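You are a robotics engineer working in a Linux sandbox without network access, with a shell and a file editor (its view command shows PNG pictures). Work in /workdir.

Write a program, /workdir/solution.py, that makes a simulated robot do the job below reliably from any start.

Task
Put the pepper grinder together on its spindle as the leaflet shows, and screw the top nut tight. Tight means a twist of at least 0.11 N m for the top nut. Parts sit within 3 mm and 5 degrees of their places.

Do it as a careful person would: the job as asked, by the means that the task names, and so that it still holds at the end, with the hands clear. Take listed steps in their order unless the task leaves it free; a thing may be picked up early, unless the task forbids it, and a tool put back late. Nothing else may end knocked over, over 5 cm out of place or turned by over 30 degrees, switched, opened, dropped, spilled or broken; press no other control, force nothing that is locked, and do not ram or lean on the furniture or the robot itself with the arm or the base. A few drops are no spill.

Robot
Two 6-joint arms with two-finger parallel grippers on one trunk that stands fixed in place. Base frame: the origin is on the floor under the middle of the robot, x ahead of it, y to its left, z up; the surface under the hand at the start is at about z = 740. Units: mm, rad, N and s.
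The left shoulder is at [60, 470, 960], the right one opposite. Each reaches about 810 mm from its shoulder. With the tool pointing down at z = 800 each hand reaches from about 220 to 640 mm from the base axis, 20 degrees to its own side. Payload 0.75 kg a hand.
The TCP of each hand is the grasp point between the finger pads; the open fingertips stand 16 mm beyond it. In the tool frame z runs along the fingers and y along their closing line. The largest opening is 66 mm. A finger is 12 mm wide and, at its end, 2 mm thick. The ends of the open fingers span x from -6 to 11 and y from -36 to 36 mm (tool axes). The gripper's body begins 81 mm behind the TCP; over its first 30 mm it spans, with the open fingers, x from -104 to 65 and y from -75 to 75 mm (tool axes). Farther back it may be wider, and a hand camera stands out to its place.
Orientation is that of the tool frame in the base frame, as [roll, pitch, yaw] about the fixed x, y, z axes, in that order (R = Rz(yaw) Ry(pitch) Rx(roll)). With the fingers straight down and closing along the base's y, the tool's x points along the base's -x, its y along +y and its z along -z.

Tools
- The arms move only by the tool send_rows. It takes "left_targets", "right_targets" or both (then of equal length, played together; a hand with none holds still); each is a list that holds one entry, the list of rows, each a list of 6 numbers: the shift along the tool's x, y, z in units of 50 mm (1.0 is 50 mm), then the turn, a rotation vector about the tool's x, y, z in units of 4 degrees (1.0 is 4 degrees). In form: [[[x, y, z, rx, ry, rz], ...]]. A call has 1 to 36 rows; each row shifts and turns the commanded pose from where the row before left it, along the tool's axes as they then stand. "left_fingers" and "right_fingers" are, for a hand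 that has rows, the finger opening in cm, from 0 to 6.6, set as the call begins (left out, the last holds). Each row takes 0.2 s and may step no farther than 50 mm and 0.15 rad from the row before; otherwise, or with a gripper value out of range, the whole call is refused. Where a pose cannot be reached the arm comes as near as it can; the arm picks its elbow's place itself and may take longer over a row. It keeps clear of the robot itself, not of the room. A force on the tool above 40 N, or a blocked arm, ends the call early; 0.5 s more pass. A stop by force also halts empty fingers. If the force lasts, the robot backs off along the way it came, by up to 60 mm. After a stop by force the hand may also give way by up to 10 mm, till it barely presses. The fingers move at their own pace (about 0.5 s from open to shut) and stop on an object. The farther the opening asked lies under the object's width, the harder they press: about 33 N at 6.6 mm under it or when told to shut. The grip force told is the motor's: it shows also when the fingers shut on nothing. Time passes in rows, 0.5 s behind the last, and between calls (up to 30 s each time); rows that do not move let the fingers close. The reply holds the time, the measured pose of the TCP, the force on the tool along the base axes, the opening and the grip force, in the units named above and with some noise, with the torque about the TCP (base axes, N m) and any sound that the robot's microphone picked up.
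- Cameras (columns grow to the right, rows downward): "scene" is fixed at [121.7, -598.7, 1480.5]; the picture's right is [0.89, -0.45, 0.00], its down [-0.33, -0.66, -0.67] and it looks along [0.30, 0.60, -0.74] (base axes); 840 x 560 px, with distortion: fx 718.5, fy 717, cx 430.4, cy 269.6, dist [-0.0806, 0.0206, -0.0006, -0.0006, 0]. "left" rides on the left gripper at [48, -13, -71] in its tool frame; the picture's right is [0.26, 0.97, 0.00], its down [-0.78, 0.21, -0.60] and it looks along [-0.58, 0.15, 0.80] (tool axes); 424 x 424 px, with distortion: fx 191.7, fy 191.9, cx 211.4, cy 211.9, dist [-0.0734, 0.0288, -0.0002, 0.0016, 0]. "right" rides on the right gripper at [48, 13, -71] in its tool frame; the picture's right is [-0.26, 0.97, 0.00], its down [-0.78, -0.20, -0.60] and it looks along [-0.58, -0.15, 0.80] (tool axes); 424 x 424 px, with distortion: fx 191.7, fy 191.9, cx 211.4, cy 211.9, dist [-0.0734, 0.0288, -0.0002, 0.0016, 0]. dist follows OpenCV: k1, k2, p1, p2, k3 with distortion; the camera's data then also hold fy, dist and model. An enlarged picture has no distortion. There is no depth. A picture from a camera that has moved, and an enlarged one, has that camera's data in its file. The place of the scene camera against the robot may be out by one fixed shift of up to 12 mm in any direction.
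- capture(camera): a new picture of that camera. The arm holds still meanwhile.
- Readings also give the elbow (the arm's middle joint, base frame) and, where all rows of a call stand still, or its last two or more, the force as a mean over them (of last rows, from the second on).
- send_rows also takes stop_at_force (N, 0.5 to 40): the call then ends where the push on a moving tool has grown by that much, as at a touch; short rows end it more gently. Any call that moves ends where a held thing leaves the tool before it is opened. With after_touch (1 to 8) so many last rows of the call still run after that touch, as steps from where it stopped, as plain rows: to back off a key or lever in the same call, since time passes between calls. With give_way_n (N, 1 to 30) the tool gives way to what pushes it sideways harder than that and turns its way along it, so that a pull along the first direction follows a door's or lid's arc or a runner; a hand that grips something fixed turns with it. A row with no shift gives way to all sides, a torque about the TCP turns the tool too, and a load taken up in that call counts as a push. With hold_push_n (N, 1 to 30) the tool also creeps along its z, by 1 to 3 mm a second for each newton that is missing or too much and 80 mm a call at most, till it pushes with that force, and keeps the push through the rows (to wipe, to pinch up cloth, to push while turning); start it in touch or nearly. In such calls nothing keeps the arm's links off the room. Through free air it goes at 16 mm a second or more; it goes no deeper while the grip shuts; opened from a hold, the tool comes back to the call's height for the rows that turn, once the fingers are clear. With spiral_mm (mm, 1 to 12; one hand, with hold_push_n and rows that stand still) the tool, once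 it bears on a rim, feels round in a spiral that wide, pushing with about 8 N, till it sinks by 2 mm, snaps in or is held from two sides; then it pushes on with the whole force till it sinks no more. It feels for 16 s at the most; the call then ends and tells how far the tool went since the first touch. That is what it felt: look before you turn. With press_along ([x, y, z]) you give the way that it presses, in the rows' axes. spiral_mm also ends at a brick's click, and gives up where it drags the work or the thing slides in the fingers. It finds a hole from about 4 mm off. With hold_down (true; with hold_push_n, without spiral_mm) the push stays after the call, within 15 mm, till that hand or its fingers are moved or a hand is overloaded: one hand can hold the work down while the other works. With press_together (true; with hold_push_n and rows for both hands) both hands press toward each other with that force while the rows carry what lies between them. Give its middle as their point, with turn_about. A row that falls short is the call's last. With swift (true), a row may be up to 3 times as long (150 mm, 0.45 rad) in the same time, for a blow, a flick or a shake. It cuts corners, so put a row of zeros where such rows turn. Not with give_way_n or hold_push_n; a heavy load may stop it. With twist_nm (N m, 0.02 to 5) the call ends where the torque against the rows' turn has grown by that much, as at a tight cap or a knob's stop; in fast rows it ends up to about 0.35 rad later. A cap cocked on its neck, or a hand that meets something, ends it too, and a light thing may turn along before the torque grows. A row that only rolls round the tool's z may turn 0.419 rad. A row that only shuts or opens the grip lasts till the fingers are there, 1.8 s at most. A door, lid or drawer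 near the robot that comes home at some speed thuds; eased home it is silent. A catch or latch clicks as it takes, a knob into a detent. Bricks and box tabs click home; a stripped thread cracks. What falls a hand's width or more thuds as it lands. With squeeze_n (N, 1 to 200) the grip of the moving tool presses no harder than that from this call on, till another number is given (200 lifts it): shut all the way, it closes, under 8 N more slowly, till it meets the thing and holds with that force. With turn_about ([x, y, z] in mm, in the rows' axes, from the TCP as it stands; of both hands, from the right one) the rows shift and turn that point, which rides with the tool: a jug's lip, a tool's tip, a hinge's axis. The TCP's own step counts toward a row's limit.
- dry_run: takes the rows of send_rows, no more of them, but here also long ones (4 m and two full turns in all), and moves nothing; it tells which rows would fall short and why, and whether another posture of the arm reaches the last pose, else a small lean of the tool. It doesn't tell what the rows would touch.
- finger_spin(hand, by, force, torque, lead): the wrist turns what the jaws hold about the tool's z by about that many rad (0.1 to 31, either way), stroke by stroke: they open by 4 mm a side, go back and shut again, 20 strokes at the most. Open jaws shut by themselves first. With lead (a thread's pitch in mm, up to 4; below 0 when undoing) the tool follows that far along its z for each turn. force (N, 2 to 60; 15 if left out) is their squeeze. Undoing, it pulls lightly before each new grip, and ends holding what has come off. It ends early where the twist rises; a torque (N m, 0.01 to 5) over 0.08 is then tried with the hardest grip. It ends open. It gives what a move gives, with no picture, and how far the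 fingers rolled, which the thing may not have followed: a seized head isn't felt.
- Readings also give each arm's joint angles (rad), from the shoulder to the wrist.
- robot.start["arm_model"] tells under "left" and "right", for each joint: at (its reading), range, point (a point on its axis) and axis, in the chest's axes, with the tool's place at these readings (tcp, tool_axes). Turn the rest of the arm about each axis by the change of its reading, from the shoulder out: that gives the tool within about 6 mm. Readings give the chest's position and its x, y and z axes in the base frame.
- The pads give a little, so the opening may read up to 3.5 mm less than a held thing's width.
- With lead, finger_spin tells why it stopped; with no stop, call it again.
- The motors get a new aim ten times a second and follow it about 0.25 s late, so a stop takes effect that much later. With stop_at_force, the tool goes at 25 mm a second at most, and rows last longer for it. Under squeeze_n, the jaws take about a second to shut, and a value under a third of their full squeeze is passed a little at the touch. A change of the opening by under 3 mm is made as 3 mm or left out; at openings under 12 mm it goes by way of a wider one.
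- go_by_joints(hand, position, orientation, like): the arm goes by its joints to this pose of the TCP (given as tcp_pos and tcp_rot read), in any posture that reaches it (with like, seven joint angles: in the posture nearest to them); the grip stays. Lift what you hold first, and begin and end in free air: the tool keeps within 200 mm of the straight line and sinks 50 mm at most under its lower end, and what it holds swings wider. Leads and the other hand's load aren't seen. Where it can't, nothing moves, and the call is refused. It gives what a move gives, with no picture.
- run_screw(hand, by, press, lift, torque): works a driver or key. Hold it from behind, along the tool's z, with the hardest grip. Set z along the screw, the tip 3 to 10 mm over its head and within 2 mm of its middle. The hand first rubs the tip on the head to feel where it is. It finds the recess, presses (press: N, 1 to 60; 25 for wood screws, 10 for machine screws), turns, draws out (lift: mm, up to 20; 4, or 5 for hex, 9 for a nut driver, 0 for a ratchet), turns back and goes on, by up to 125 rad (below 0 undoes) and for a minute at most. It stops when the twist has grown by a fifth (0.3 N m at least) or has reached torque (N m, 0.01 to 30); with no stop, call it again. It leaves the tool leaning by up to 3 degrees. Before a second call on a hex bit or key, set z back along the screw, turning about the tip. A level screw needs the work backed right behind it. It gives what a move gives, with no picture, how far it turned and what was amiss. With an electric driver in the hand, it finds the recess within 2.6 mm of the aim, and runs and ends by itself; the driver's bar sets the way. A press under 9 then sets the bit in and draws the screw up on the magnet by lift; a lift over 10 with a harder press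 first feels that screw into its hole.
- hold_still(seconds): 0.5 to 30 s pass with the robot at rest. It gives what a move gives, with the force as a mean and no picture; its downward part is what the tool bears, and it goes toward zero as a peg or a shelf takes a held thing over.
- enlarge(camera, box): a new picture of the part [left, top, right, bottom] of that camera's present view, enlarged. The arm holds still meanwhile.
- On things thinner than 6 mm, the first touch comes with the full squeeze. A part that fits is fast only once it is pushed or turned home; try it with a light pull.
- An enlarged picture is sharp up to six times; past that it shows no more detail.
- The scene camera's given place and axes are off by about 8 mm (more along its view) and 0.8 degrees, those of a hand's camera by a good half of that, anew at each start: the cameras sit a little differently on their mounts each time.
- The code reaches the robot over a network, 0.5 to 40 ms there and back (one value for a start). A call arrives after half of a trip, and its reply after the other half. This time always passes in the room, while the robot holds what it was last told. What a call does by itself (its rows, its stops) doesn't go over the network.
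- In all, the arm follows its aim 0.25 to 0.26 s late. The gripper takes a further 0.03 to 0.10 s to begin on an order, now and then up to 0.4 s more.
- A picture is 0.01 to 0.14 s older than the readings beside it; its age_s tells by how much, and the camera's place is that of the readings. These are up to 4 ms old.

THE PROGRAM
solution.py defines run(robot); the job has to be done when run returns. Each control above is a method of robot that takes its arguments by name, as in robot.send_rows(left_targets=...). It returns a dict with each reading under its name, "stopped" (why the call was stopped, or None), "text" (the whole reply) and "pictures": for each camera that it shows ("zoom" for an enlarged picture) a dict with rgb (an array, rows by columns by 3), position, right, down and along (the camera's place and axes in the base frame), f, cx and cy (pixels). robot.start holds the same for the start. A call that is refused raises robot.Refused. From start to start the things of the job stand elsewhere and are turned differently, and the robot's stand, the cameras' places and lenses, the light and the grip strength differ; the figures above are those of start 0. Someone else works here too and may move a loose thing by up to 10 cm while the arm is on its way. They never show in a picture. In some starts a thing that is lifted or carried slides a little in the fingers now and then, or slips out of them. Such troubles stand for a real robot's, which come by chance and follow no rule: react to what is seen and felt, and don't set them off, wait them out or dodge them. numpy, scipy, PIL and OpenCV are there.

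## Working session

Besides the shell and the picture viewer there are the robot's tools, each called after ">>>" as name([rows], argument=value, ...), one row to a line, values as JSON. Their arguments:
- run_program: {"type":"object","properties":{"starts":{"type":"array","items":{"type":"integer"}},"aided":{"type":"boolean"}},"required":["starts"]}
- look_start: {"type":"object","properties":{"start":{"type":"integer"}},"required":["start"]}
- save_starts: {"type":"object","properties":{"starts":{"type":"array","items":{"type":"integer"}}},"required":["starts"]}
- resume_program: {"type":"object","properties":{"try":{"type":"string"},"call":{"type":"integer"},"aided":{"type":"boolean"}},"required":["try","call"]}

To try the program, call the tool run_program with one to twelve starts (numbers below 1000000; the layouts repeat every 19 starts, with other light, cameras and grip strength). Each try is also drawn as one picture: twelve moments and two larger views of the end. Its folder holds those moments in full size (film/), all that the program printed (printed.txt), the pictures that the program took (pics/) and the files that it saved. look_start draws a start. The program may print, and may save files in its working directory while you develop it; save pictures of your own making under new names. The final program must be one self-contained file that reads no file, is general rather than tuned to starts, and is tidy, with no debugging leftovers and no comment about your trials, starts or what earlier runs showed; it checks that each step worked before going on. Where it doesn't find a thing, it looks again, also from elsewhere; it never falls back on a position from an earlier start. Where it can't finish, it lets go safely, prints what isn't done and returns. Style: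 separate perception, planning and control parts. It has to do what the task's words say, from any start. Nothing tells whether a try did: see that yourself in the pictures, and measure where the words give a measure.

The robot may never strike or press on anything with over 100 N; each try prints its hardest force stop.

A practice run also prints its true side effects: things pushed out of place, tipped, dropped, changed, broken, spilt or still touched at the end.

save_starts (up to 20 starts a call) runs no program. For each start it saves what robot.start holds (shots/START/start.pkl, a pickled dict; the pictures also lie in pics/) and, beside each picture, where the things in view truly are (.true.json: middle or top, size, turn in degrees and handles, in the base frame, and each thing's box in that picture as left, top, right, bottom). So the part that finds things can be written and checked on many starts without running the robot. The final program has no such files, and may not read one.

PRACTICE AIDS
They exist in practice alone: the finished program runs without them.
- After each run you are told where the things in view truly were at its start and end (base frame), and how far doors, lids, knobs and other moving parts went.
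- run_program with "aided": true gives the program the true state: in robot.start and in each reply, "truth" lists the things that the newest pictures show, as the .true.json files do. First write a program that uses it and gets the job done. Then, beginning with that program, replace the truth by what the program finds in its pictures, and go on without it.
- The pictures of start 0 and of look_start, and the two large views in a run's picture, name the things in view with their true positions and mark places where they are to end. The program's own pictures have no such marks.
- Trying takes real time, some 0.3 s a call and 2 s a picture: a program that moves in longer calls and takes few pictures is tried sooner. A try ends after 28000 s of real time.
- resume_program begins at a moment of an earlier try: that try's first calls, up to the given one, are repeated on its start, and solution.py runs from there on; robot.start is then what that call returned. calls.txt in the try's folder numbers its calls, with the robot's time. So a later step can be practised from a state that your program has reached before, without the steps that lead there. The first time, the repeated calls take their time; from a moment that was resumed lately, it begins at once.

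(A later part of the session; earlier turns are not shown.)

```bash
cd /workdir && wc -l src/* && cat src/a_head.py src/a_kin.py src/b_parts.py
```

```text
   89 src/a_head.py
   50 src/a_kin.py
  134 src/b_parts.py
  251 src/c_see.py
  349 src/d_world.py
  380 src/e_plan.py
  147 src/f_arm.py
  477 src/g_task.py
 1877 total
"""Put the pepper grinder together on its spindle and screw the top nut tight.

Units are mm, rad, N and s. A pose is a 4 x 4 matrix; unless said otherwise it is in the base frame.
"""
import contextlib
import copy
import itertools
from collections import namedtuple

import cv2
import numpy as np
from scipy.optimize import least_squares
from scipy.spatial.transform import Rotation

SIDES = {"left": 1.0, "right": -1.0}
UP = np.array([0.0, 0.0, 1.0])


class Failure(Exception):
    """The job cannot be finished."""


class Setback(Exception):
    """A step did not work out and is to be begun again."""


# ======================================================================================
# Geometry
# ======================================================================================

def unit(v):
    v = np.asarray(v, float)
    return v / np.maximum(np.linalg.norm(v, axis=-1, keepdims=True), 1e-12)


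def turn(vector):
    return Rotation.from_rotvec(vector).as_matrix()


def turn_vector(matrix):
    return Rotation.from_matrix(matrix).as_rotvec()


def angle_between(a, b):
    return np.arctan2(np.linalg.norm(np.cross(a, b), axis=-1), (a * b).sum(-1))


def turn_onto(a, b):
    """The smallest rotation that takes the direction a to b."""
    return turn(unit(np.cross(a, b)) * angle_between(a, b))


def pose(rotation=np.eye(3), position=np.zeros(3)):
    rotation, position = np.asarray(rotation, float), np.asarray(position, float)
    out = np.zeros(np.broadcast_shapes(rotation.shape[:-2], position.shape[:-1]) + (4, 4))
    out[..., :3, :3], out[..., :3, 3], out[..., 3, 3] = rotation, position, 1.0
    return out


def inverse(frame):
    back = np.swapaxes(frame[..., :3, :3], -1, -2)
    return pose(back, -(back @ frame[..., :3, 3:])[..., 0])


def transform(frame, points):
    return points @ frame[:3, :3].T + frame[:3, 3]


def shifted(frame, shift):
    return pose(frame[..., :3, :3], frame[..., :3, 3] + shift)


def between(start, end, shares):
    """Poses on the straight way from start to end."""
    shares = np.asarray(shares, float)[:, None]
    spin = turn_vector(start[:3, :3].T @ end[:3, :3])
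    return pose(start[:3, :3] @ turn(shares * spin), start[:3, 3] + shares * (end[:3, 3] - start[:3, 3]))


def hand_turn(yaw, tilt):
    """Fingers down, closing level, leaning out by tilt toward the heading yaw."""
    yaw, tilt = np.broadcast_arrays(np.asarray(yaw, float), np.asarray(tilt, float))
    angles = np.stack([np.pi - tilt, yaw], -1)
    return Rotation.from_euler("yz", angles.reshape(-1, 2)).as_matrix().reshape(yaw.shape + (3, 3))



def reported_pose(reply, side):
    return pose(Rotation.from_euler("xyz", reply[side + "_tcp_rot"]).as_matrix(), reply[side + "_tcp_pos"])

class Kinematics:
    """One arm: waist, shoulder, elbow and a wrist whose three axes meet."""

    def __init__(self, model, chest):
        joints = [j for j, axis in enumerate(model["axis"]) if np.any(axis)]
        points = np.array(model["point"])[joints] + chest
        tool = pose(np.array(model["tool_axes"]).T, np.array(model["tcp"]) + chest)
        self.shoulder = points[1]
        self.upper, self.fore, self.hand = np.linalg.norm(np.diff([*points[[1, 2, 4]], tool[:3, 3]], axis=0), axis=1)
        sense = np.where([1, 0, 0, 1, 0, 1], np.sign(model["axis"][0][2]), 1.0)[:, None]
        travel = (np.array(model["range"]) - np.array(model["at"])[:, None])[joints]
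        self.limits = np.sort(self.angles(tool)[:, None] + sense * travel)

    def wrist(self, tool):
        return tool[..., :3, 3] - self.hand * tool[..., :3, 2]

    def angles(self, tool):
        """Joint angles, elbow up, for one or many poses of the tool."""
        reach = self.wrist(tool) - self.shoulder
        length = np.linalg.norm(reach, axis=-1)
        waist = np.arctan2(reach[..., 1], reach[..., 0])
        dip = -np.arcsin(reach[..., 2] / length)
        upper, fore = (np.arccos(np.clip((a * a + length ** 2 - b * b) / (2 * a * length), -1, 1))
                       for a, b in ((self.upper, self.fore), (self.fore, self.upper)))
        level = np.stack([-np.sin(waist), np.cos(waist), 0 * waist], -1)
        slope = dip + fore
        forearm = np.stack([np.cos(waist) * np.cos(slope), np.sin(waist) * np.cos(slope), -np.sin(slope)], -1)
        closing, along = tool[..., :3, 1], tool[..., :3, 2]
        hinge = unit(np.cross(forearm, along))
        twist, roll = (np.arctan2((np.cross(a, b) * axis).sum(-1), (a * b).sum(-1))
                       for a, b, axis in ((level, hinge, forearm), (hinge, closing, along)))
        return np.stack([waist, dip - upper, upper + fore, twist, angle_between(forearm, along), roll], -1)

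    def links(self, angles):
        """The elbow's place and the tool's pose at these joint angles."""
        frame, places = np.eye(3), [self.shoulder]
        for joint, (axis, length) in enumerate(zip((2, 1, 1, 0, 1, 0), (0, self.upper, self.fore, 0, self.hand, 0))):
            cos, sin = np.cos(angles[..., joint]), np.sin(angles[..., joint])
            step = np.zeros(cos.shape + (3, 3))
            i, j = (axis + 1) % 3, (axis + 2) % 3
            step[..., axis, axis], step[..., i, i], step[..., j, j] = 1, cos, cos
            step[..., j, i], step[..., i, j] = sin, -sin
            frame = frame @ step
            places.append(places[-1] + length * frame[..., 0])
        return places[2], pose(frame[..., ::-1] * [-1, 1, 1], places[-1])

    def tool(self, angles):
        return self.links(angles)[1]


# ======================================================================================
# The parts
# ======================================================================================

class Solid:
    """A turned shape. Its profile lists (radius, height, how well the edge shows) from the
    bottom up the outside, over the top and down the bore."""

    CELLS_PER_MM = 10

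    def __init__(self, profile):
        self.r, self.z, self.crease = np.array(profile, float).T
        steps = np.diff([self.r, self.z]).T
        self.normals, self.lengths = unit(steps[:, ::-1] * [1, -1]), np.linalg.norm(steps, axis=1)
        self.radius, self.height = self.r.max(), self.z.max()
        self.middle = UP * self.height / 2
        corners = np.round(np.c_[self.r, self.z] * self.CELLS_PER_MM).astype(np.int32)
        section = cv2.fillPoly(np.zeros(corners.max(0)[::-1] + 3, np.uint8), [corners], 1)
        self.section = cv2.erode(section, np.ones((5, 5), np.uint8)).astype(bool)
        self.section[0] = False

    def hides(self, points, eye):
        """Which points the solid hides from the eye, both in its own frame."""
        rays = unit(eye - points)
        span = np.hypot(self.height, 2 * self.radius)
        nearest = (([0, 0, self.height / 2] - points) * rays).sum(1)
        first = np.maximum(nearest - span / 2, 0.6)
        last = np.maximum(np.minimum(nearest + span / 2, np.linalg.norm(eye - points, axis=1)), first)
        depths = first[:, None] + (last - first)[:, None] * np.linspace(0, 1, 60) ** 1.3
        probes = (points[:, None] + rays[:, None] * depths[..., None]) * self.CELLS_PER_MM
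        rows = np.clip(np.round(probes[..., 2]), 0, self.section.shape[0] - 1).astype(int)
        columns = np.minimum(np.round(np.hypot(probes[..., 0], probes[..., 1])), self.section.shape[1] - 1)
        return self.section[rows, columns.astype(int)].any(1)

    def edges(self, eye, gap):
        """Points about gap apart on the edges that the eye sees, with their tangents and weights."""
        out, heading = np.hypot(eye[0], eye[1]), np.arctan2(eye[1], eye[0])
        rows = []
        for i in np.flatnonzero(self.r[1:-1] > 0.5) + 1:
            r, z = self.r[i], self.z[i]
            count = int(np.clip(2 * np.pi * r / gap, 10, 120))
            angle = (np.arange(count) + 0.5) * 2 * np.pi / count
            below, above = self.normals[i - 1:i + 1] @ [out * np.cos(angle) - r, np.full(count, eye[2] - z)] > 0
            weight = np.where(below & above, self.crease[i], below ^ above)
            cos, sin = np.cos(angle), np.sin(angle)
            rows.append(np.c_[r * cos, r * sin, np.full(count, z), -sin, cos, np.zeros(count), weight])
        for i in np.flatnonzero(self.normals[:, 0] > 0.05):
            across, along = self.normals[i]
            cos = (self.r[i] - along * (eye[2] - self.z[i]) / across) / max(out, 1e-6)
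            count = int(min(round(self.lengths[i] * out / np.hypot(out, eye[2] - self.z[i]) / gap), 40))
            if abs(cos) < 1 and count:
                share = (np.arange(count) + 0.5) / count
                r, z = (v[i] + share * (v[i + 1] - v[i]) for v in (self.r, self.z))
                for sin in np.sqrt(1 - cos * cos) * np.array([1, -1]):
                    rows.append(np.c_[r * cos, r * sin, z, np.tile([-along * cos, -along * sin, across, 1], (count, 1))])
        rows = np.vstack(rows)
        rows = rows[rows[:, 6] > 0]
        rows = rows[~self.hides(rows[:, :3], np.array([out, 0, eye[2]]))]
        spin = turn(heading * UP).T
        return rows[:, :3] @ spin, rows[:, 3:6] @ spin, rows[:, 6]

    def shell(self, top=np.inf, count=20):
        """Points round the outside, up to the height top."""
        keep = self.z <= top
        angle = np.arange(count)[:, None] * 2 * np.pi / count
        r, z = self.r[keep], self.z[keep]
        return np.stack([r * np.cos(angle), r * np.sin(angle), z + 0 * angle], -1).reshape(-1, 3)


FOOT_BASE = [(0, 0, 0), (27.7, 0, 0.3), (28.9, 1.1, 0.3), (28.9, 12, 0.7), (26.95, 14, 1), (18.9, 14, 0.7),
             (18.95, 17.5, 0.7), (17.5, 19, 1), (3, 19, 0)]
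SPINDLE = [(2.98, 154.2, 1), (2.96, 165.5, 0), (1.98, 167, 1), (0, 167, 0)]
SOLIDS = {name: Solid(profile) for name, profile in {
    "foot": FOOT_BASE + SPINDLE,
    "cone": [(3.47, 0, 0), (11.12, 0, 1), (11.14, 9, 0), (7.78, 18, 0.7), (3.47, 18, 1), (3.47, 0, 0)],
    "ring": [(12.1, 0, 0), (17.7, 0, 0.3), (18.33, 0.5, 0.3), (18.33, 15.35, 0.3), (17.77, 16, 1), (12.72, 16, 1),
             (12.1, 15.35, 0.3), (12.1, 0, 0)],
    "bush": [(3.5, 0, 0), (7, 0, 0.3), (7.5, 0.5, 0.3), (7.47, 23.4, 1), (6.85, 24, 0.5), (4.1, 24, 0.7),
             (3.5, 23.4, 0.7), (3.5, 0, 0)],
    "barrel": [(20.3, 0, 0), (25.76, 0, 0.3), (27.15, 3, 1), (27.25, 12.3, 1), (26.25, 14.5, 0), (26.3, 17.5, 0),
               (24.1, 44.5, 0), (23.7, 60, 0), (24.36, 77.6, 0), (25.93, 89.8, 0), (26, 92.7, 0), (24.9, 95, 0.5),
               (20.3, 95, 1), (20.3, 0, 0)],
    "guide": [(3.47, 0, 0), (17.2, 0, 0), (19.6, 2.3, 0), (19.6, 7, 0), (24.42, 7, 1), (24.42, 15, 0.5),
              (3.47, 15, 1), (3.47, 0, 0)],
    "head": [(3.45, 0, 0), (22.7, 0, 0), (25.4, 3.2, 0), (26, 8.6, 0), (25.85, 14, 0), (25.4, 18.1, 0),
             (21.9, 25, 0), (19.2, 27.4, 0), (14.4, 30.5, 0), (9, 32, 0), (3.45, 32, 1), (3.45, 0, 0)],
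    "collar": [(3.84, 0, 0), (9.4, 0, 0.3), (9.95, 0.5, 0.3), (9.95, 7.3, 0.3), (9.4, 8, 1), (4.1, 8, 1),
               (3.84, 7, 0.3), (3.84, 0, 0)],
    "nut": [(0, 0, 0), (9.25, 0, 0.3), (10.4, 0.9, 0.3), (10.4, 12.4, 0), (9.6, 15.15, 0), (8.9, 16.8, 0),
            (6.2, 18.95, 0), (4, 20, 0), (0, 20, 0)],
}.items()}
BARE_FOOT = Solid(FOOT_BASE + [(0, 19, 0)])

SPINDLE_END = Solid([(3, 140, 0)] + SPINDLE)
SPINDLE_ROD = Solid([(0, 19, 0), (3, 19, 0)] + SPINDLE)
SPINDLE_TOP = SOLIDS["foot"].height
TABLE_Z = 740.0
LEAFLET_TOP = 1010.0

WOOD, SHADE, DARK, PALE, BROWN, BRASS = range(6)

# seat: height of the part's bottom over the table when it is fitted. grip: height on the part at which
# it is held. pad: how far beyond the TCP that point lies. lean: the hand's best tilt for it, in degrees.
# play: how far it may slide down in the fingers and still be safe to carry.
Part = namedtuple("Part", "title colours seat grip pad lean play")
PARTS = {
    "foot": Part("foot", [PALE, DARK], 0, 125, 0, 20, 20),
    "cone": Part("cone burr", [DARK, SHADE, PALE], 19, 7, 14.5, 30, 3),
    "ring": Part("ring burr", [PALE, SHADE, DARK], 19, 9, 13, 35, 6),
    "bush": Part("spindle bush", [PALE, SHADE], 37, 14, 10, 30, 6),
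    "barrel": Part("barrel", [BROWN], 14, 82, 3, 20, 10),
    "guide": Part("spindle guide", [DARK], 102, 11.5, 14, 20, 3),
    "head": Part("head", [BROWN], 117, 13, 10, 20, 6),
    "collar": Part("brass collar", [BRASS], 149, 5.5, 15.5, 20, 2.5),
    "nut": Part("top nut", [PALE, SHADE], 157, 8, 13, 0, 3.5),
}
RING_TOP = PARTS["ring"].seat + SOLIDS["ring"].height


def shape(name):
    """The solid by which a part is found in pictures."""
    return BARE_FOOT if name == "foot" else SOLIDS[name]


def outside(name, above=0.0):
    """The outer profile of a fitted part from this height on it, with heights over the table."""
    solid = SOLIDS[name]
    rows = np.c_[solid.r, solid.z + PARTS[name].seat, solid.crease][1:solid.z.argmax() + 1]
    return rows[rows[:, 1] >= PARTS[name].seat + above].tolist()


GRINDER = Solid(FOOT_BASE[:5] + outside("barrel", 1) + outside("guide", 8) + [(23, 117.5, 1)] + outside("head", 1)
                + outside("collar", 1) + [(0, 157, 0)])
```

```bash
cd /workdir && cat src/c_see.py
```

```text
# ======================================================================================
# Perception: pictures, and shapes fitted to their edges
# ======================================================================================

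class Picture:
    """One picture of a hand's camera. Points are given in the camera's frame."""

    def __init__(self, data):
        self.rgb = np.asarray(data["rgb"], np.float32)
        self.size = np.array(self.rgb.shape[1::-1])
        self.focal = np.array([data["f"], data.get("fy", data["f"])])
        self.centre = np.array([data["cx"], data["cy"]])
        self.dist = np.array(data.get("dist", np.zeros(5)), float)
        axes = np.transpose([data["right"], data["down"], data["along"]])
        self.reported = pose(Rotation.from_matrix(axes).as_matrix(), data["position"])
        self.fields = {}

    def project(self, points):
        x, y = np.moveaxis(points[..., :2] / np.maximum(points[..., 2:], 1e-3), -1, 0)
        k1, k2, p1, p2 = self.dist[:4]
        square = np.minimum(x * x + y * y, 4.0)
        gain = 1 + k1 * square + k2 * square ** 2 + 2 * (p1 * y + p2 * x)
        return np.stack([x * gain + p2 * square, y * gain + p1 * square], -1) * self.focal + self.centre

    def rays(self, pixels):
        flat = np.asarray((pixels - self.centre) / self.focal, float).reshape(-1, 1, 2)
        flat = cv2.undistortPoints(flat, np.eye(3), self.dist).reshape(np.shape(pixels))
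        return unit(np.concatenate([flat, np.ones(flat.shape[:-1] + (1,))], -1))

    def follow(self, points, tangents):
        """For points on edges: their pixels, the edges' normals, and how far each mm moves them along these."""
        pixels = self.project(points)
        normals = unit(self.project(points + 0.05 * tangents) - pixels)[:, ::-1] * [1, -1]
        slopes = (self.project(points[:, None] + 0.01 * np.eye(3)) - pixels[:, None]) @ normals[..., None] / 0.01
        return pixels, normals, slopes[..., 0]

    def shows(self, pixels, border=2):
        return ((pixels >= border) & (pixels <= self.size - 1 - border)).all(-1)

    def at(self, image, pixels):
        column, row = np.moveaxis(np.clip(np.round(pixels), 0, self.size - 1).astype(int), -1, 0)
        return image[row, column]

    def sharpened(self, blur):
        """The picture without its shading, and with what is left of its contrast made stronger."""
        picture = copy.copy(self)
        detail = (self.rgb + 25) / (cv2.GaussianBlur(self.rgb, (0, 0), max(blur, 2.0)) + 25)
        picture.rgb, picture.fields = 150 * np.clip(detail, 0.5, 2) ** 2.5 - 25, {}
        return picture

    def edge_field(self, blur):
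        """Strength (0 to 1) and doubled angle of the colour gradient, as complex numbers."""
        if blur not in self.fields:
            smooth = np.log(cv2.GaussianBlur(self.rgb, (0, 0), blur) + 25)
            slope = (np.gradient(smooth, axis=1) + 1j * np.gradient(smooth, axis=0)) * float(np.hypot(blur, 1))
            self.fields[blur] = (slope ** 2).sum(-1) / ((np.abs(slope) ** 2).sum(-1) + EDGE_FLOOR ** 2)
        return self.fields[blur]

    def edges_across(self, pixels, normals, reach, blur):
        """Offsets and strengths (0 to 1) of the clearest edges along each normal."""
        smooth, step = cv2.GaussianBlur(self.rgb, (0, 0), blur), max(0.5, blur / 2)
        offsets = np.arange(-np.ceil(reach / step) - 2, np.ceil(reach / step) + 3) * step
        line = pixels[:, None] + offsets[:, None] * normals[:, None]
        aside = normals[:, None, ::-1] * [2 * blur, -2 * blur]
        colour = np.mean([cv2.remap(smooth, np.float32(line + k * aside), None, cv2.INTER_CUBIC,
                                    borderMode=cv2.BORDER_REPLICATE) for k in (-1, 0, 1)], 0)
        slope = np.linalg.norm(colour[:, 2:] - colour[:, :-2], axis=2) / (2 * step) * np.hypot(blur, 1)
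        before, here, after = slope[:, :-2], slope[:, 1:-1], slope[:, 2:]
        found = offsets[2:-2] + step * np.clip((before - after) / np.minimum(2 * (before - 2 * here + after), -1e-9), -0.5, 0.5)
        contrast = (here / (colour[:, 2:-2].mean(2) + 25)) ** 2
        strength = np.where((here > before) & (here >= after), contrast / (contrast + EDGE_FLOOR ** 2), 0)
        best = np.argsort(-strength, axis=1)[:, :5]
        return np.take_along_axis(found, best, 1), np.take_along_axis(strength, best, 1)


EDGE_FLOOR = 0.04
Outline = namedtuple("Outline", "points pixels normals slopes weights share")
Fit = namedtuple("Fit", "place score")


def outline(picture, solid, place, hidden):
    """The edges that the picture would show of the solid at this place, and their share of all."""
    scale = np.linalg.norm(place[:3, 3] + place[:3, 2] * solid.height / 2) / picture.focal[0]
    points, tangents, weights = solid.edges(inverse(place)[:3, 3], max(2 * scale, solid.radius / 12))
    points = transform(place, points)
    pixels, normals, slopes = picture.follow(points, tangents @ place[:3, :3].T)
    keep = picture.shows(pixels) & (points[:, 2] > 10) & ~hidden(points)
    return Outline(*(column[keep] for column in (points, pixels, normals, slopes, weights)), np.average(keep, weights=weights))


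def slide(picture, solid, place, hidden, reach, scales=(1.0,)):
    """Move the place across the view by up to reach, and along it by the scales, to where its edges fit best."""
    seen = outline(picture, solid, place, hidden)
    if len(seen.points) < 8:
        return place
    middle = seen.points.mean(0)
    pixel = picture.project(middle)
    span = reach * picture.focal[0] / np.linalg.norm(middle)
    step = max(1, int(span / 14))
    steps = np.arange(-np.ceil(span / step), np.ceil(span / step) + 1) * step
    shifts = np.stack(np.meshgrid(steps, steps), -1).reshape(-1, 2)
    wanted = seen.weights * (seen.normals @ [1, -1j]) ** 2 / seen.weights.sum()
    field = picture.edge_field(0.7 * step)
    scores = np.array([(picture.at(field, pixel + (seen.pixels - pixel) / scale + shifts[:, None]) @ wanted).real
                       for scale in scales]) - 0.05 * (shifts ** 2).sum(1) / span ** 2
    scale, shift = np.unravel_index(scores.argmax(), scores.shape)
    return shifted(place, picture.rays(pixel + shifts[shift]) * np.linalg.norm(middle) * scales[scale] - middle)


def refine(picture, solid, place, hidden, depth, tilt):
    """Settle the solid on the edges. depth and tilt tell how far these may be out."""
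    pivot = solid.middle
    sight = unit(transform(place, pivot))
    along = np.outer(sight, sight)
    prior = np.zeros((6, 6))
    prior[:3, :3], prior[3:, 3:] = along / depth ** 2 + (np.eye(3) - along) / 20 ** 2, np.eye(3) / tilt ** 2
    moved, score = np.zeros(6), 0.0
    for widths in ((2.0, 1.4, 1.0), (1.0, 0.7, 0.5)):
        middle, seen = transform(place, pivot), outline(picture, solid, place, hidden)
        if len(seen.points) < 8:
            return Fit(place, 0.0)
        coarse = max(1.0, 0.25 * picture.focal[0] / np.linalg.norm(middle) * widths[0] / 2)
        offsets, strengths = picture.edges_across(seen.pixels, seen.normals, 3 * widths[0] * coarse, 0.6 * coarse)
        slopes = np.c_[seen.slopes, np.cross(seen.points - middle, seen.slopes)] / coarse
        offsets, weights = offsets / coarse, seen.weights
        step = np.zeros(6)
        for width in np.repeat(widths, 3):
            misses = offsets - (slopes @ step)[:, None]
            match = strengths * np.exp(-0.5 * (misses / width) ** 2)
            total = match.sum(1) + 1e-9
            pull = 0.25 * weights * total / (total + 0.25) * np.sqrt(strengths.max(1)) / width ** 2
            information = (slopes.T * pull) @ slopes + prior
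            step += np.linalg.solve(information, slopes.T @ (pull * (match * misses).sum(1) / total) - prior @ (moved + step))
        score = np.average(match.max(1), weights=weights) * min(1.0, seen.share / 0.35)
        rotation = turn(step[3:]) @ place[:3, :3]
        place, moved = pose(rotation, middle + step[:3] - rotation @ pivot), moved + step
    return Fit(place, score)


def fit_closely(zoom, solid, place, hidden, depth, tilt, spread=1.5):
    """Fit a solid in an enlarged picture, starting from distances up to spread times depth off.

    The nut mirrors the table, so that its outline is faint beside the blurred shine on its top. Sharpening
    brings the outline out, but also the grain of the wood, for which its score is marked down.
    """
    distance, mirror = np.linalg.norm(transform(place, solid.middle)), solid is SOLIDS["nut"]
    if mirror:
        zoom = zoom.sharpened(0.7 * zoom.focal[0] / distance)
    shares = np.linspace(-1, 1, 5)
    starts = [slide(zoom, solid, place, hidden, 3, [1 + share * spread * depth / distance]) for share in shares]
    fits = [refine(zoom, solid, start, hidden, depth, tilt) for start in starts]
    fit = fits[np.argmax([fit.score for fit in fits] - 0.03 * shares ** 2)]
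    return fit._replace(score=fit.score ** 1.4) if mirror else fit


# ======================================================================================
# Perception: finding parts on the table by their colours
# ======================================================================================

def colour_classes(picture):
    """Each pixel's class, judged against the wood of the table."""
    red, green, blue = np.moveaxis(np.log(cv2.GaussianBlur(picture.rgb, (0, 0), 0.6) + 12), -1, 0)
    warm, hue, light = red - blue, red - green - 0.43 * (red - blue), (red + green + blue) / 3
    wood = (warm > 0.25) & (warm < 0.55) & (np.abs(hue) < 0.07) & (light > 4.45)
    if wood.mean() < 0.01:
        return np.full(warm.shape, DARK)
    warm, hue, light = (feature - np.median(feature[wood]) for feature in (warm, hue, light))
    return np.select([(hue < -0.06) & (warm > 0), (hue > 0.03) & (warm > -0.25) & (light < -0.2),
                      (warm < -0.13) & (light < -0.35), warm < -0.13, light < -0.25],
                     [BRASS, BROWN, DARK, PALE, SHADE], WOOD)


def colour_matches(picture, classes, camera, solid, colours, rest, hidden, count):
    """The places that best fit the solid to a patch of its colours, if it rests in the pose rest but elsewhere."""
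    patch = np.isin(classes, colours)
    stride = 1 if solid.radius < 9 else 2
    pixels = np.argwhere(patch[::stride, ::stride])[:, ::-1] * stride
    if not len(pixels):
        return []
    sights = picture.rays(pixels)
    rays = sights @ camera[:3, :3].T
    axis = rest[:3, 2]
    ranges = (transform(rest, solid.middle)[2] - camera[2, 3]) / np.minimum(rays[:, 2], -1e-3)
    middles = camera[:3, 3] + rays * ranges[:, None]
    keep = (rays[:, 2] < -0.3) & within_work_area(middles) & ~hidden(sights * ranges[:, None])
    rays, ranges, middles = rays[keep], ranges[keep], middles[keep]
    across = unit(np.cross(rays, axis + 1e-6))[:, None]
    angle = np.arange(12)[:, None] * np.pi / 6
    outward = across * np.cos(angle) + np.cross(across, rays[:, None]) * np.sin(angle)
    rise = outward @ axis
    radial = outward - rise[..., None] * axis
    heights = solid.z - solid.height / 2
    corner = (np.linalg.norm(radial, axis=-1)[..., None] * solid.r + rise[..., None] * heights).argmax(-1)
    rim = unit(radial) * solid.r[corner][..., None] + axis * heights[corner][..., None]
    margin = outward * (2.0 * ranges / picture.focal[0])[:, None, None]
    inner, outer, core = (picture.project(transform(inverse(camera), middles[:, None] + offset))
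                          for offset in (0.72 * rim, 1.15 * rim + margin, 0.35 * rim))
    filled = 0.7 * picture.at(patch, inner).mean(1) + 0.3 * picture.at(patch, core).mean(1)
    around = picture.at(classes, outer)
    free = (0.5 * ~np.isin(around, np.setdiff1d(colours, SHADE)) + 0.5 * (around <= SHADE)).mean(1)
    scores = filled * free ** 2 * picture.shows(inner).all(1)
    found = []
    while len(found) < count and scores.max(initial=0) > 0.25:
        best = scores.argmax()
        found.append((scores[best], pose(rest[:3, :3], middles[best] - axis * solid.height / 2)))
        scores[np.linalg.norm(middles - middles[best], axis=1) < 1.5 * solid.radius + 5] = 0
    return found


def within_work_area(points):
    return (points[..., 0] > 150) & (points[..., 0] < 720) & (np.abs(points[..., 1]) < 540)


# ======================================================================================
# Perception: the fingers in the picture
# ======================================================================================

FINGER_OUTLINE = np.array([(20.0, 28.3, -44.6), (7.2, 1.2, 18.8), (-3.0, 0.8, 17.7), (-29.2, 7.8, -56.4)])


def finger_corners(mount, opening):
    """The corners of both fingers' outlines in the camera's frame."""
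    return np.array([transform(inverse(mount), (FINGER_OUTLINE + [0, opening / 2, 0]) * [1, side, 1]) for side in (-1, 1)])


def finger_shadow(mount, opening, margin):
    """A test for the points, in the camera's frame, that lie in line with a finger or within margin of it."""
    corners = finger_corners(mount, opening)
    normals = unit(np.cross(corners[:, :-1], corners[:, 1:]))
    normals *= np.sign(normals @ corners.mean(1)[..., None])
    return lambda points: (unit(points) @ normals.transpose(0, 2, 1) > -margin).all(-1).any(0)


def find_tcp(pictures, mount, opening):
    """Where the fingers' outlines put the TCP in the camera's frame. The changing background averages out."""
    picture = copy.copy(pictures[0])
    picture.rgb = np.mean([each.rgb for each in pictures], 0)
    corners = finger_corners(mount, opening)
    spans = np.array([(0.5, 0.97), (0.25, 0.75), (0.03, 0.5)])
    shares = np.linspace(*spans.T, 10)[:, None, :, None]
    points = (corners[:, :-1] + shares * np.diff(corners, axis=1)).reshape(-1, 3)
    tangents = np.tile(unit(np.diff(corners, axis=1)).reshape(-1, 3), (10, 1))
    shift = np.zeros(3)
    for width in (5, 4, 3, 2, 1.5, 1, 0.7, 0.7):
        pixels, normals, slopes = picture.follow(points + shift, tangents)
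        offsets, strengths = picture.edges_across(pixels, normals, 3 * width, 0.6)
        match = strengths ** 4 * np.exp(-0.5 * (offsets / width) ** 2)
        shift += np.linalg.solve((slopes.T * match.sum(1)) @ slopes + 0.1 * np.eye(3), slopes.T @ (match * offsets).sum(1))
    return inverse(mount)[:3, 3] + shift
```

```bash
cd /workdir && cat src/d_world.py
```

```text
# ======================================================================================
# Perception: where the arms, the cameras and the parts truly are
# ======================================================================================

class ArmModel:
    """An arm's geometry with its errors: six joint offsets, and the camera's shift and turn on its mount."""

    SPREAD = np.r_[np.radians([1.5, 1.5, 1.5, 4, 3, 4]), 5, 5, 5, np.radians([0.4, 0.4, 0.4])]

    def __init__(self, start, side):
        self.kinematics = Kinematics(start["arm_model"][side], np.array(start["chest position"]))
        reading, camera = reported_pose(start, side), Picture(start["pictures"][side]).reported
        self.given_mount = pose((inverse(reading) @ camera)[:3, :3], [48.05, -12.7 * SIDES[side], -70.9])
        self.reading_offset = (camera @ inverse(self.given_mount) - reading)[:3, 3]
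        self.errors = np.zeros(12)
        self.seen_tcp = None

    @property
    def mount(self):
        return pose(turn(self.errors[9:]) @ self.given_mount[:3, :3], self.given_mount[:3, 3] + self.errors[6:9])

    def tcp_miss(self):
        return np.zeros(3) if self.seen_tcp is None else transform(self.mount, self.seen_tcp)

    def tool(self, motor_angles):
        return self.kinematics.tool(motor_angles + self.errors[:6])

    def motor_angles(self, tool):
        return self.kinematics.angles(tool) - self.errors[:6]


class View:
    """What a hand's camera sees from where the hand stands now. Places are in the base frame."""

    def __init__(self, robot, side, model, opening):
        self.robot, self.side, self.model, self.opening = robot, side, model, opening
        self.wide = Picture(robot.capture(camera=side)["pictures"][side])
        self.angles = model.kinematics.angles(self.wide.reported @ inverse(model.given_mount))
        self.classes = colour_classes(self.wide)
        self.zooms = []

    @property
    def tool(self):
        return self.model.tool(self.angles)

    @property
    def camera(self):
        return self.tool @ self.model.mount

    def fingers(self, margin=0.02):
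        return finger_shadow(self.model.mount, self.opening, margin)

    def zoom(self, points):
        """An enlarged picture of these points of the camera's frame."""
        pixels = np.clip(self.wide.project(points), 0, self.wide.size - 1)
        half = np.clip(np.ptp(pixels, axis=0).max() / 2 + 8, 35, self.wide.size.min() / 2 - 1)
        for size, picture in self.zooms:
            if size < 1.3 * half and picture.shows(picture.project(points), 12).all():
                return picture
        middle = np.clip((pixels.min(0) + pixels.max(0)) / 2, half, self.wide.size - 1 - half)
        box = [int(edge) for edge in (*(middle - half), *(middle + half))]
        self.zooms.append((half, Picture(self.robot.enlarge(camera=self.side, box=box)["pictures"]["zoom"])))
        return self.zooms[-1][1]

    def locate(self, solid, place, reach, others=(), depth=2.0, tilt=0.004):
        """Fit a solid that lies within reach of this place. others are the (solid, place) that may hide it."""
        hidden = self.hidden_by(others)
        place = inverse(self.camera) @ place
        if reach > 3:
            place = self.level(slide(self.wide, solid, place, hidden, reach), place, solid)
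        seen = outline(self.wide, solid, place, hidden).points
        if len(seen) < 8:
            return Fit(self.camera @ place, 0.0)
        fit = fit_closely(self.zoom(seen), solid, place, hidden, depth, tilt)
        return Fit(self.camera @ fit.place, fit.score)

    def level(self, place, before, solid):
        """Move a place that is seen from above along the line of sight to the height that it had before."""
        middle, old = (transform(each, solid.height / 2 * UP) for each in (place, before))
        up = self.camera[2, :3]
        if unit(middle) @ up > -0.35:
            return place
        return shifted(place, middle * np.clip((old - middle) @ up / (middle @ up), -0.1, 0.1))

    def hidden_by(self, others):
        """A test for the points of the camera's frame that the fingers or these (solid, place) hide."""
        fingers = self.fingers()
        frames = [(solid, inverse(place) @ self.camera) for solid, place in others]
        return lambda points: np.any([fingers(points)] + [solid.hides(transform(frame, points), frame[:3, 3])
                                                          for solid, frame in frames], 0)

    def locate_among(self, solid, guesses, others=(), plausible=lambda place: True):
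        """Fit a solid that is most likely at the first of these places, but may be at any."""
        fit = self.locate(solid, guesses[0], 2, others, tilt=0.02)
        if fit.score > SURE:
            return fit
        hidden, to_camera = self.hidden_by(others), inverse(self.camera)
        rough = [refine(self.wide, solid, slide(self.wide, solid, to_camera @ guess, hidden, 3), hidden, 2.0, 0.05)
                 for guess in guesses[1:]]
        places = [self.camera @ each.place for each in sorted(rough, key=lambda each: -each.score)]
        close = [self.locate(solid, place, 2, others, tilt=0.05) for place in list(filter(plausible, places))[:3]]
        return max([fit] + [each for each in close if each.score > fit.score + 0.05], key=lambda each: each.score)

    def locate_held(self, name, hold):
        """Fit a part between the pads, where it may have slid down and swung. The place is in the tool frame."""
        pad, down, to_tool = pad_point(name), -self.tool[2, :3] * [1, 0, 1], inverse(self.tool)
        holds = [pose(turn([0, swing, 0]), pad + drop * down) @ shifted(hold, -pad)
                 for swing in np.arange(-0.5, 0.55, 0.1) for drop in np.arange(0, 22, 3.5)]
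        fit = self.locate_among(shape(name), self.tool @ np.array([hold, *holds]),
                                plausible=lambda place: abs(grip_point(name, to_tool @ place)[1]) < 2.5)
        return Fit(to_tool @ fit.place, fit.score)

    def locate_threaded(self, name, seat, others):
        """Fit a part that is on the spindle: on its seat, or hanging anywhere over it."""
        rises = np.arange(0, SPINDLE_TOP - PARTS[name].seat, 4.0)
        fit = self.locate(SOLIDS[name], seat, 4, others)
        guesses = [fit.place] + [shifted(seat, rise * UP) for rise in rises]
        return self.locate_among(SOLIDS[name], guesses, others, lambda place: off_axis(place, seat) < 6)

    def search(self, wanted, doubt, known=()):
        """All parts seen on the table, as (name, fit in the camera's frame), but for the known (solid, place).
        wanted gives for each name the poses in which the part may rest. doubt is the share by which the
        camera's aim and distances may be out."""
        camera, hidden = self.camera, self.fingers(0.02 + doubt / 2)
        scales = 1 + doubt * np.linspace(-2, 2, 5)
        rough = []
        for name, rests in wanted.items():
            solid = shape(name)
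            matches = [(colour, place) for rest in rests for colour, place in colour_matches(
                self.wide, self.classes, camera, solid, PARTS[name].colours, rest, hidden, 4 + len(known))
                if not any(np.linalg.norm(transform(place, solid.middle)[:2] - transform(spot, other.middle)[:2])
                           < other.radius for other, spot in known)]
            for colour, place in sorted(matches, key=lambda match: -match[0])[:4 + len(rests)]:
                place = slide(self.wide, solid, inverse(camera) @ place, hidden, 3 + 0.3 * solid.radius, scales)
                fit = refine(self.wide, solid, place, hidden, doubt * np.linalg.norm(place[:3, 3]), doubt)
                if colour * fit.score > 0.36:
                    rough.append((name, solid, colour, fit.place))
        close = []
        for name, solid, colour, place in rough:
            zoom, depth = self.zoom(transform(place, solid.shell())), doubt * np.linalg.norm(place[:3, 3])
            fit = fit_closely(zoom, solid, place, hidden, depth / 2, doubt / 2, 3)
            close.append((name, solid, fit._replace(score=fit.score * np.sqrt(colour))))
        self.zooms, self.wide.fields = [], {}
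        found = []
        for name, solid, fit in sorted(close, key=lambda entry: -entry[2].score):
            sight = unit(transform(fit.place, UP * solid.height / 2))
            size = solid.radius / np.linalg.norm(fit.place[:3, 3])
            if fit.score > MIN_FIND and all(angle_between(sight, other) > 0.8 * max(size, big) for _, _, other, big in found):
                found.append((name, fit, sight, size))
        return [entry[:2] for entry in found]


MIN_FIND = 0.35

Sighting = namedtuple("Sighting", "side angles mark height point")


class Calibration:
    """Finds both arms' errors from sightings of marks: parts that stand still on the table."""

    def __init__(self, start):
        self.models = {side: ArmModel(start, side) for side in SIDES}
        self.marks, self.sightings = [], []

    def add_mark(self, position):
        self.marks.append(np.array(position[:2]))
        return len(self.marks) - 1

    def add(self, view, mark, place, height):
        """Note that the point at this height on the axis of place (in the camera's frame) stands over the mark."""
        self.sightings.append(Sighting(view.side, view.angles, mark, height, transform(place, height * UP)))

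    def misses(self, marks):
        """By how many standard deviations each sighting is out, in the camera's frame."""
        sides, angles, index, heights, seen = (np.array(column) for column in zip(*self.sightings))
        points = np.c_[marks[index], TABLE_Z + heights, np.ones(len(index))]
        expected = np.zeros_like(seen)
        for side, model in self.models.items():
            own = sides == side
            expected[own] = (inverse(model.tool(angles[own]) @ model.mount) @ points[own, :, None])[:, :3, 0]
        ranges = np.linalg.norm(expected, axis=1, keepdims=True)
        across = (unit(expected) - unit(seen)) * ranges / (0.2 + 0.001 * ranges)
        along = (ranges - np.linalg.norm(seen, axis=1, keepdims=True)) / (1.0 + 0.02 * ranges)
        return np.c_[across, along]

    def solve(self, tolerances=(1.5,)):
        """Fit errors and marks; sightings that are out by much more than the tolerance count for little."""
        def unpack(values):
            for model, errors in zip(self.models.values(), values[:24].reshape(2, 12)):
                model.errors = errors * ArmModel.SPREAD
            return values[24:].reshape(-1, 2)

        def residuals(values, weights):
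            sightings = self.misses(unpack(values)) * weights
            fingers = [model.tcp_miss() / 0.2 for model in self.models.values()]
            return np.r_[sightings.ravel(), np.ravel(fingers), values[:24], (values[24:] - before) / 100]

        before = np.ravel(self.marks)
        values = np.r_[np.ravel([model.errors / ArmModel.SPREAD for model in self.models.values()]), before]
        for tolerance in np.repeat(tolerances, 2):
            out = np.linalg.norm(self.misses(unpack(values)), axis=1, keepdims=True)
            weights = 1.5 / tolerance / np.sqrt(1 + (out / tolerance) ** 2)
            values = least_squares(residuals, values, args=(weights,), max_nfev=4, method="trf", x_scale="jac").x
        self.marks = list(unpack(values))


class World:
    """What is known of the table: the parts' places, what is on the spindle and where the leaflets begin."""

    def __init__(self, start):
        self.calibration = Calibration(start)
        self.places, self.marks, self.stack = {}, {}, []
        self.last_seen = {}
        self.area, self.wall = None, None

    def bodies(self, *leave_out):
        """(solid, place) of all that stands on the table."""
        loose = [(SOLIDS[name], place) for name, place in self.places.items() if name not in leave_out]
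        fitted = [(SOLIDS[name], self.seat(name)) for name in self.stack if name not in leave_out and "foot" in self.places]
        return loose + fitted

    def seat(self, name):
        return shifted(self.places["foot"], PARTS[name].seat * UP)

    def landmark(self):
        """The part by which the grinder is best seen from above."""
        return [name for name in ["foot"] + self.stack if SOLIDS[name].radius > 20][-1]

    def survey(self, looks):
        """Calibrate both arms and place the parts, from (view, what was found in it) of many looks."""
        finds = [(view, name, fit) for view, found in looks for name, fit in found]
        self.choose(finds, 45.0)
        self.calibration.solve((60, 20, 6, 1.5))
        for side, model in self.calibration.models.items():
            own = [view for view, _ in looks if view.side == side]
            model.seen_tcp = find_tcp([view.wide for view in own], model.mount, own[0].opening)
        self.calibration.solve()
        self.choose(finds, 5.0)
        self.calibration.solve()
        self.places = {name: standing(self.calibration.marks[mark]) for name, mark in self.marks.items()}
        corners = np.vstack([transform(place, solid.shell()) for solid, place in self.bodies()])[:, :2]
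        self.area = np.array([corners.min(0), corners.max(0)])
        self.wall = self.find_wall([view for view, _ in looks])

    def choose(self, finds, radius):
        """Give each name the spot on which most finds of it agree within radius."""
        calibration = self.calibration
        calibration.marks, calibration.sightings, self.marks = [], [], {}
        names, scores = np.array([name for _, name, _ in finds]), np.array([fit.score for _, _, fit in finds])
        spots = np.array([on_table(view.camera, transform(fit.place, mark_height(name) * UP), mark_height(name))
                          for view, name, fit in finds])
        near = np.linalg.norm(spots[:, None] - spots, axis=-1) < radius
        agree = near & (names[:, None] == names)
        taken = np.zeros(len(finds), bool)
        for best in np.argsort(-(agree @ scores)):
            name = str(names[best])
            if name not in self.marks and not taken[best] and (agree[best].sum() > 1 or scores[best] > SURE):
                self.marks[name] = calibration.add_mark(spots[agree[best]].mean(0))
                taken |= np.linalg.norm(spots - spots[best], axis=1) < 12
                for view, _, fit in (finds[i] for i in np.flatnonzero(agree[best])):
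                    calibration.add(view, self.marks[name], fit.place, mark_height(name))

    def find_wall(self, views):
        """The x at which the bare wood ends behind the parts."""
        (_, right), (far, left) = self.area
        xs = far + np.arange(0, 250, 3.0)
        points = np.stack(np.broadcast_arrays(xs[:, None], np.arange(right, left, 10.0), TABLE_Z), -1)
        wood, seen = np.zeros((2,) + points.shape[:2])
        for view in views:
            local = transform(inverse(view.camera), points.reshape(-1, 3))
            pixels = view.wide.project(local)
            shown = view.wide.shows(pixels) & (unit(local)[:, 2] > 0.6) & ~view.fingers(0.05)(local)
            seen += shown.reshape(seen.shape)
            wood += (shown & (view.wide.at(view.classes, pixels) <= SHADE)).reshape(seen.shape)
        ended = (wood < 0.4 * seen).mean(1) > 0.3
        return xs[ended.argmax()] - 3 if ended.any() else xs[-1]

    def forget(self, name):
        """Note that a part is no longer at its place."""
        self.last_seen[name] = self.places.pop(name)[:2, 3]

    def next_part(self):
        """The part that goes onto the spindle next; None when all are on."""
        return next((name for name in list(PARTS)[1:] if name not in self.stack), None)

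    def missing(self):
        return [name for name in PARTS if name not in self.places and name not in self.stack]

    def take_in(self, name, place):
        """Note where a part is seen on the spindle. True if that is on its seat, or for the nut on its way there."""
        seated = name == "nut" or place[2, 3] - self.seat(name)[2, 3] < SEAT_TOLERANCE
        if seated:
            self.stack.append(name)
        else:
            self.places[name] = place
        return seated

    def candidates(self, view, name):
        """Where the view shows a part that is missing, and none of the other missing ones fits better."""
        mark = self.landmark() if name == "foot" else name
        lift = PARTS[mark].seat if name == "foot" else 0
        wanted = {each: [standing((0, 0))] for each in self.missing() if each != name}
        found = view.search({**wanted, mark: [shifted(standing((0, 0)), lift * UP)]}, 0.015, self.bodies())
        top = mark_height(mark)
        return [Fit(standing(on_table(view.camera, transform(fit.place, top * UP), lift + top)), fit.score)
                for each, fit in found if each == mark]

    def gone(self, view):
        """The parts at whose places the view shows bare wood."""
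        names = []
        for name, place in self.places.items():
            solid = shape(name)
            middle = UP * solid.height / 2
            points = transform(inverse(view.camera) @ place, middle + 0.7 * (solid.shell(count=8) - middle))
            pixels = view.wide.project(points)
            shown = view.wide.shows(pixels) & (unit(points)[:, 2] > 0.6) & ~view.fingers(0.05)(points)
            if shown.all() and (view.wide.at(view.classes, pixels) == WOOD).mean() > 0.8:
                names.append(name)
        return names


SURE = 0.6
SEAT_TOLERANCE = 3.8


def mark_height(name):
    return shape(name).height


def standing(spot):
    return pose(position=[spot[0], spot[1], TABLE_Z])


def off_axis(place, foot):
    return np.linalg.norm(place[:2, 3] - foot[:2, 3])


def on_table(camera, point, height):
    """x and y at which the ray to a point of the camera's frame is at this height over the table."""
    ray = camera[:3, :3] @ point
    return (camera[:3, 3] + ray * (TABLE_Z + height - camera[2, 3]) / ray[2])[:2]


def crossing(sights):
    """The point that best fits these (eye, point): sharply across each line of sight, loosely along it."""
    weights = [np.eye(3) - 0.99 * np.outer(unit(point - eye), unit(point - eye)) for eye, point in sights]
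    return np.linalg.solve(sum(weights), sum(weight @ point for weight, (_, point) in zip(weights, sights)))
```

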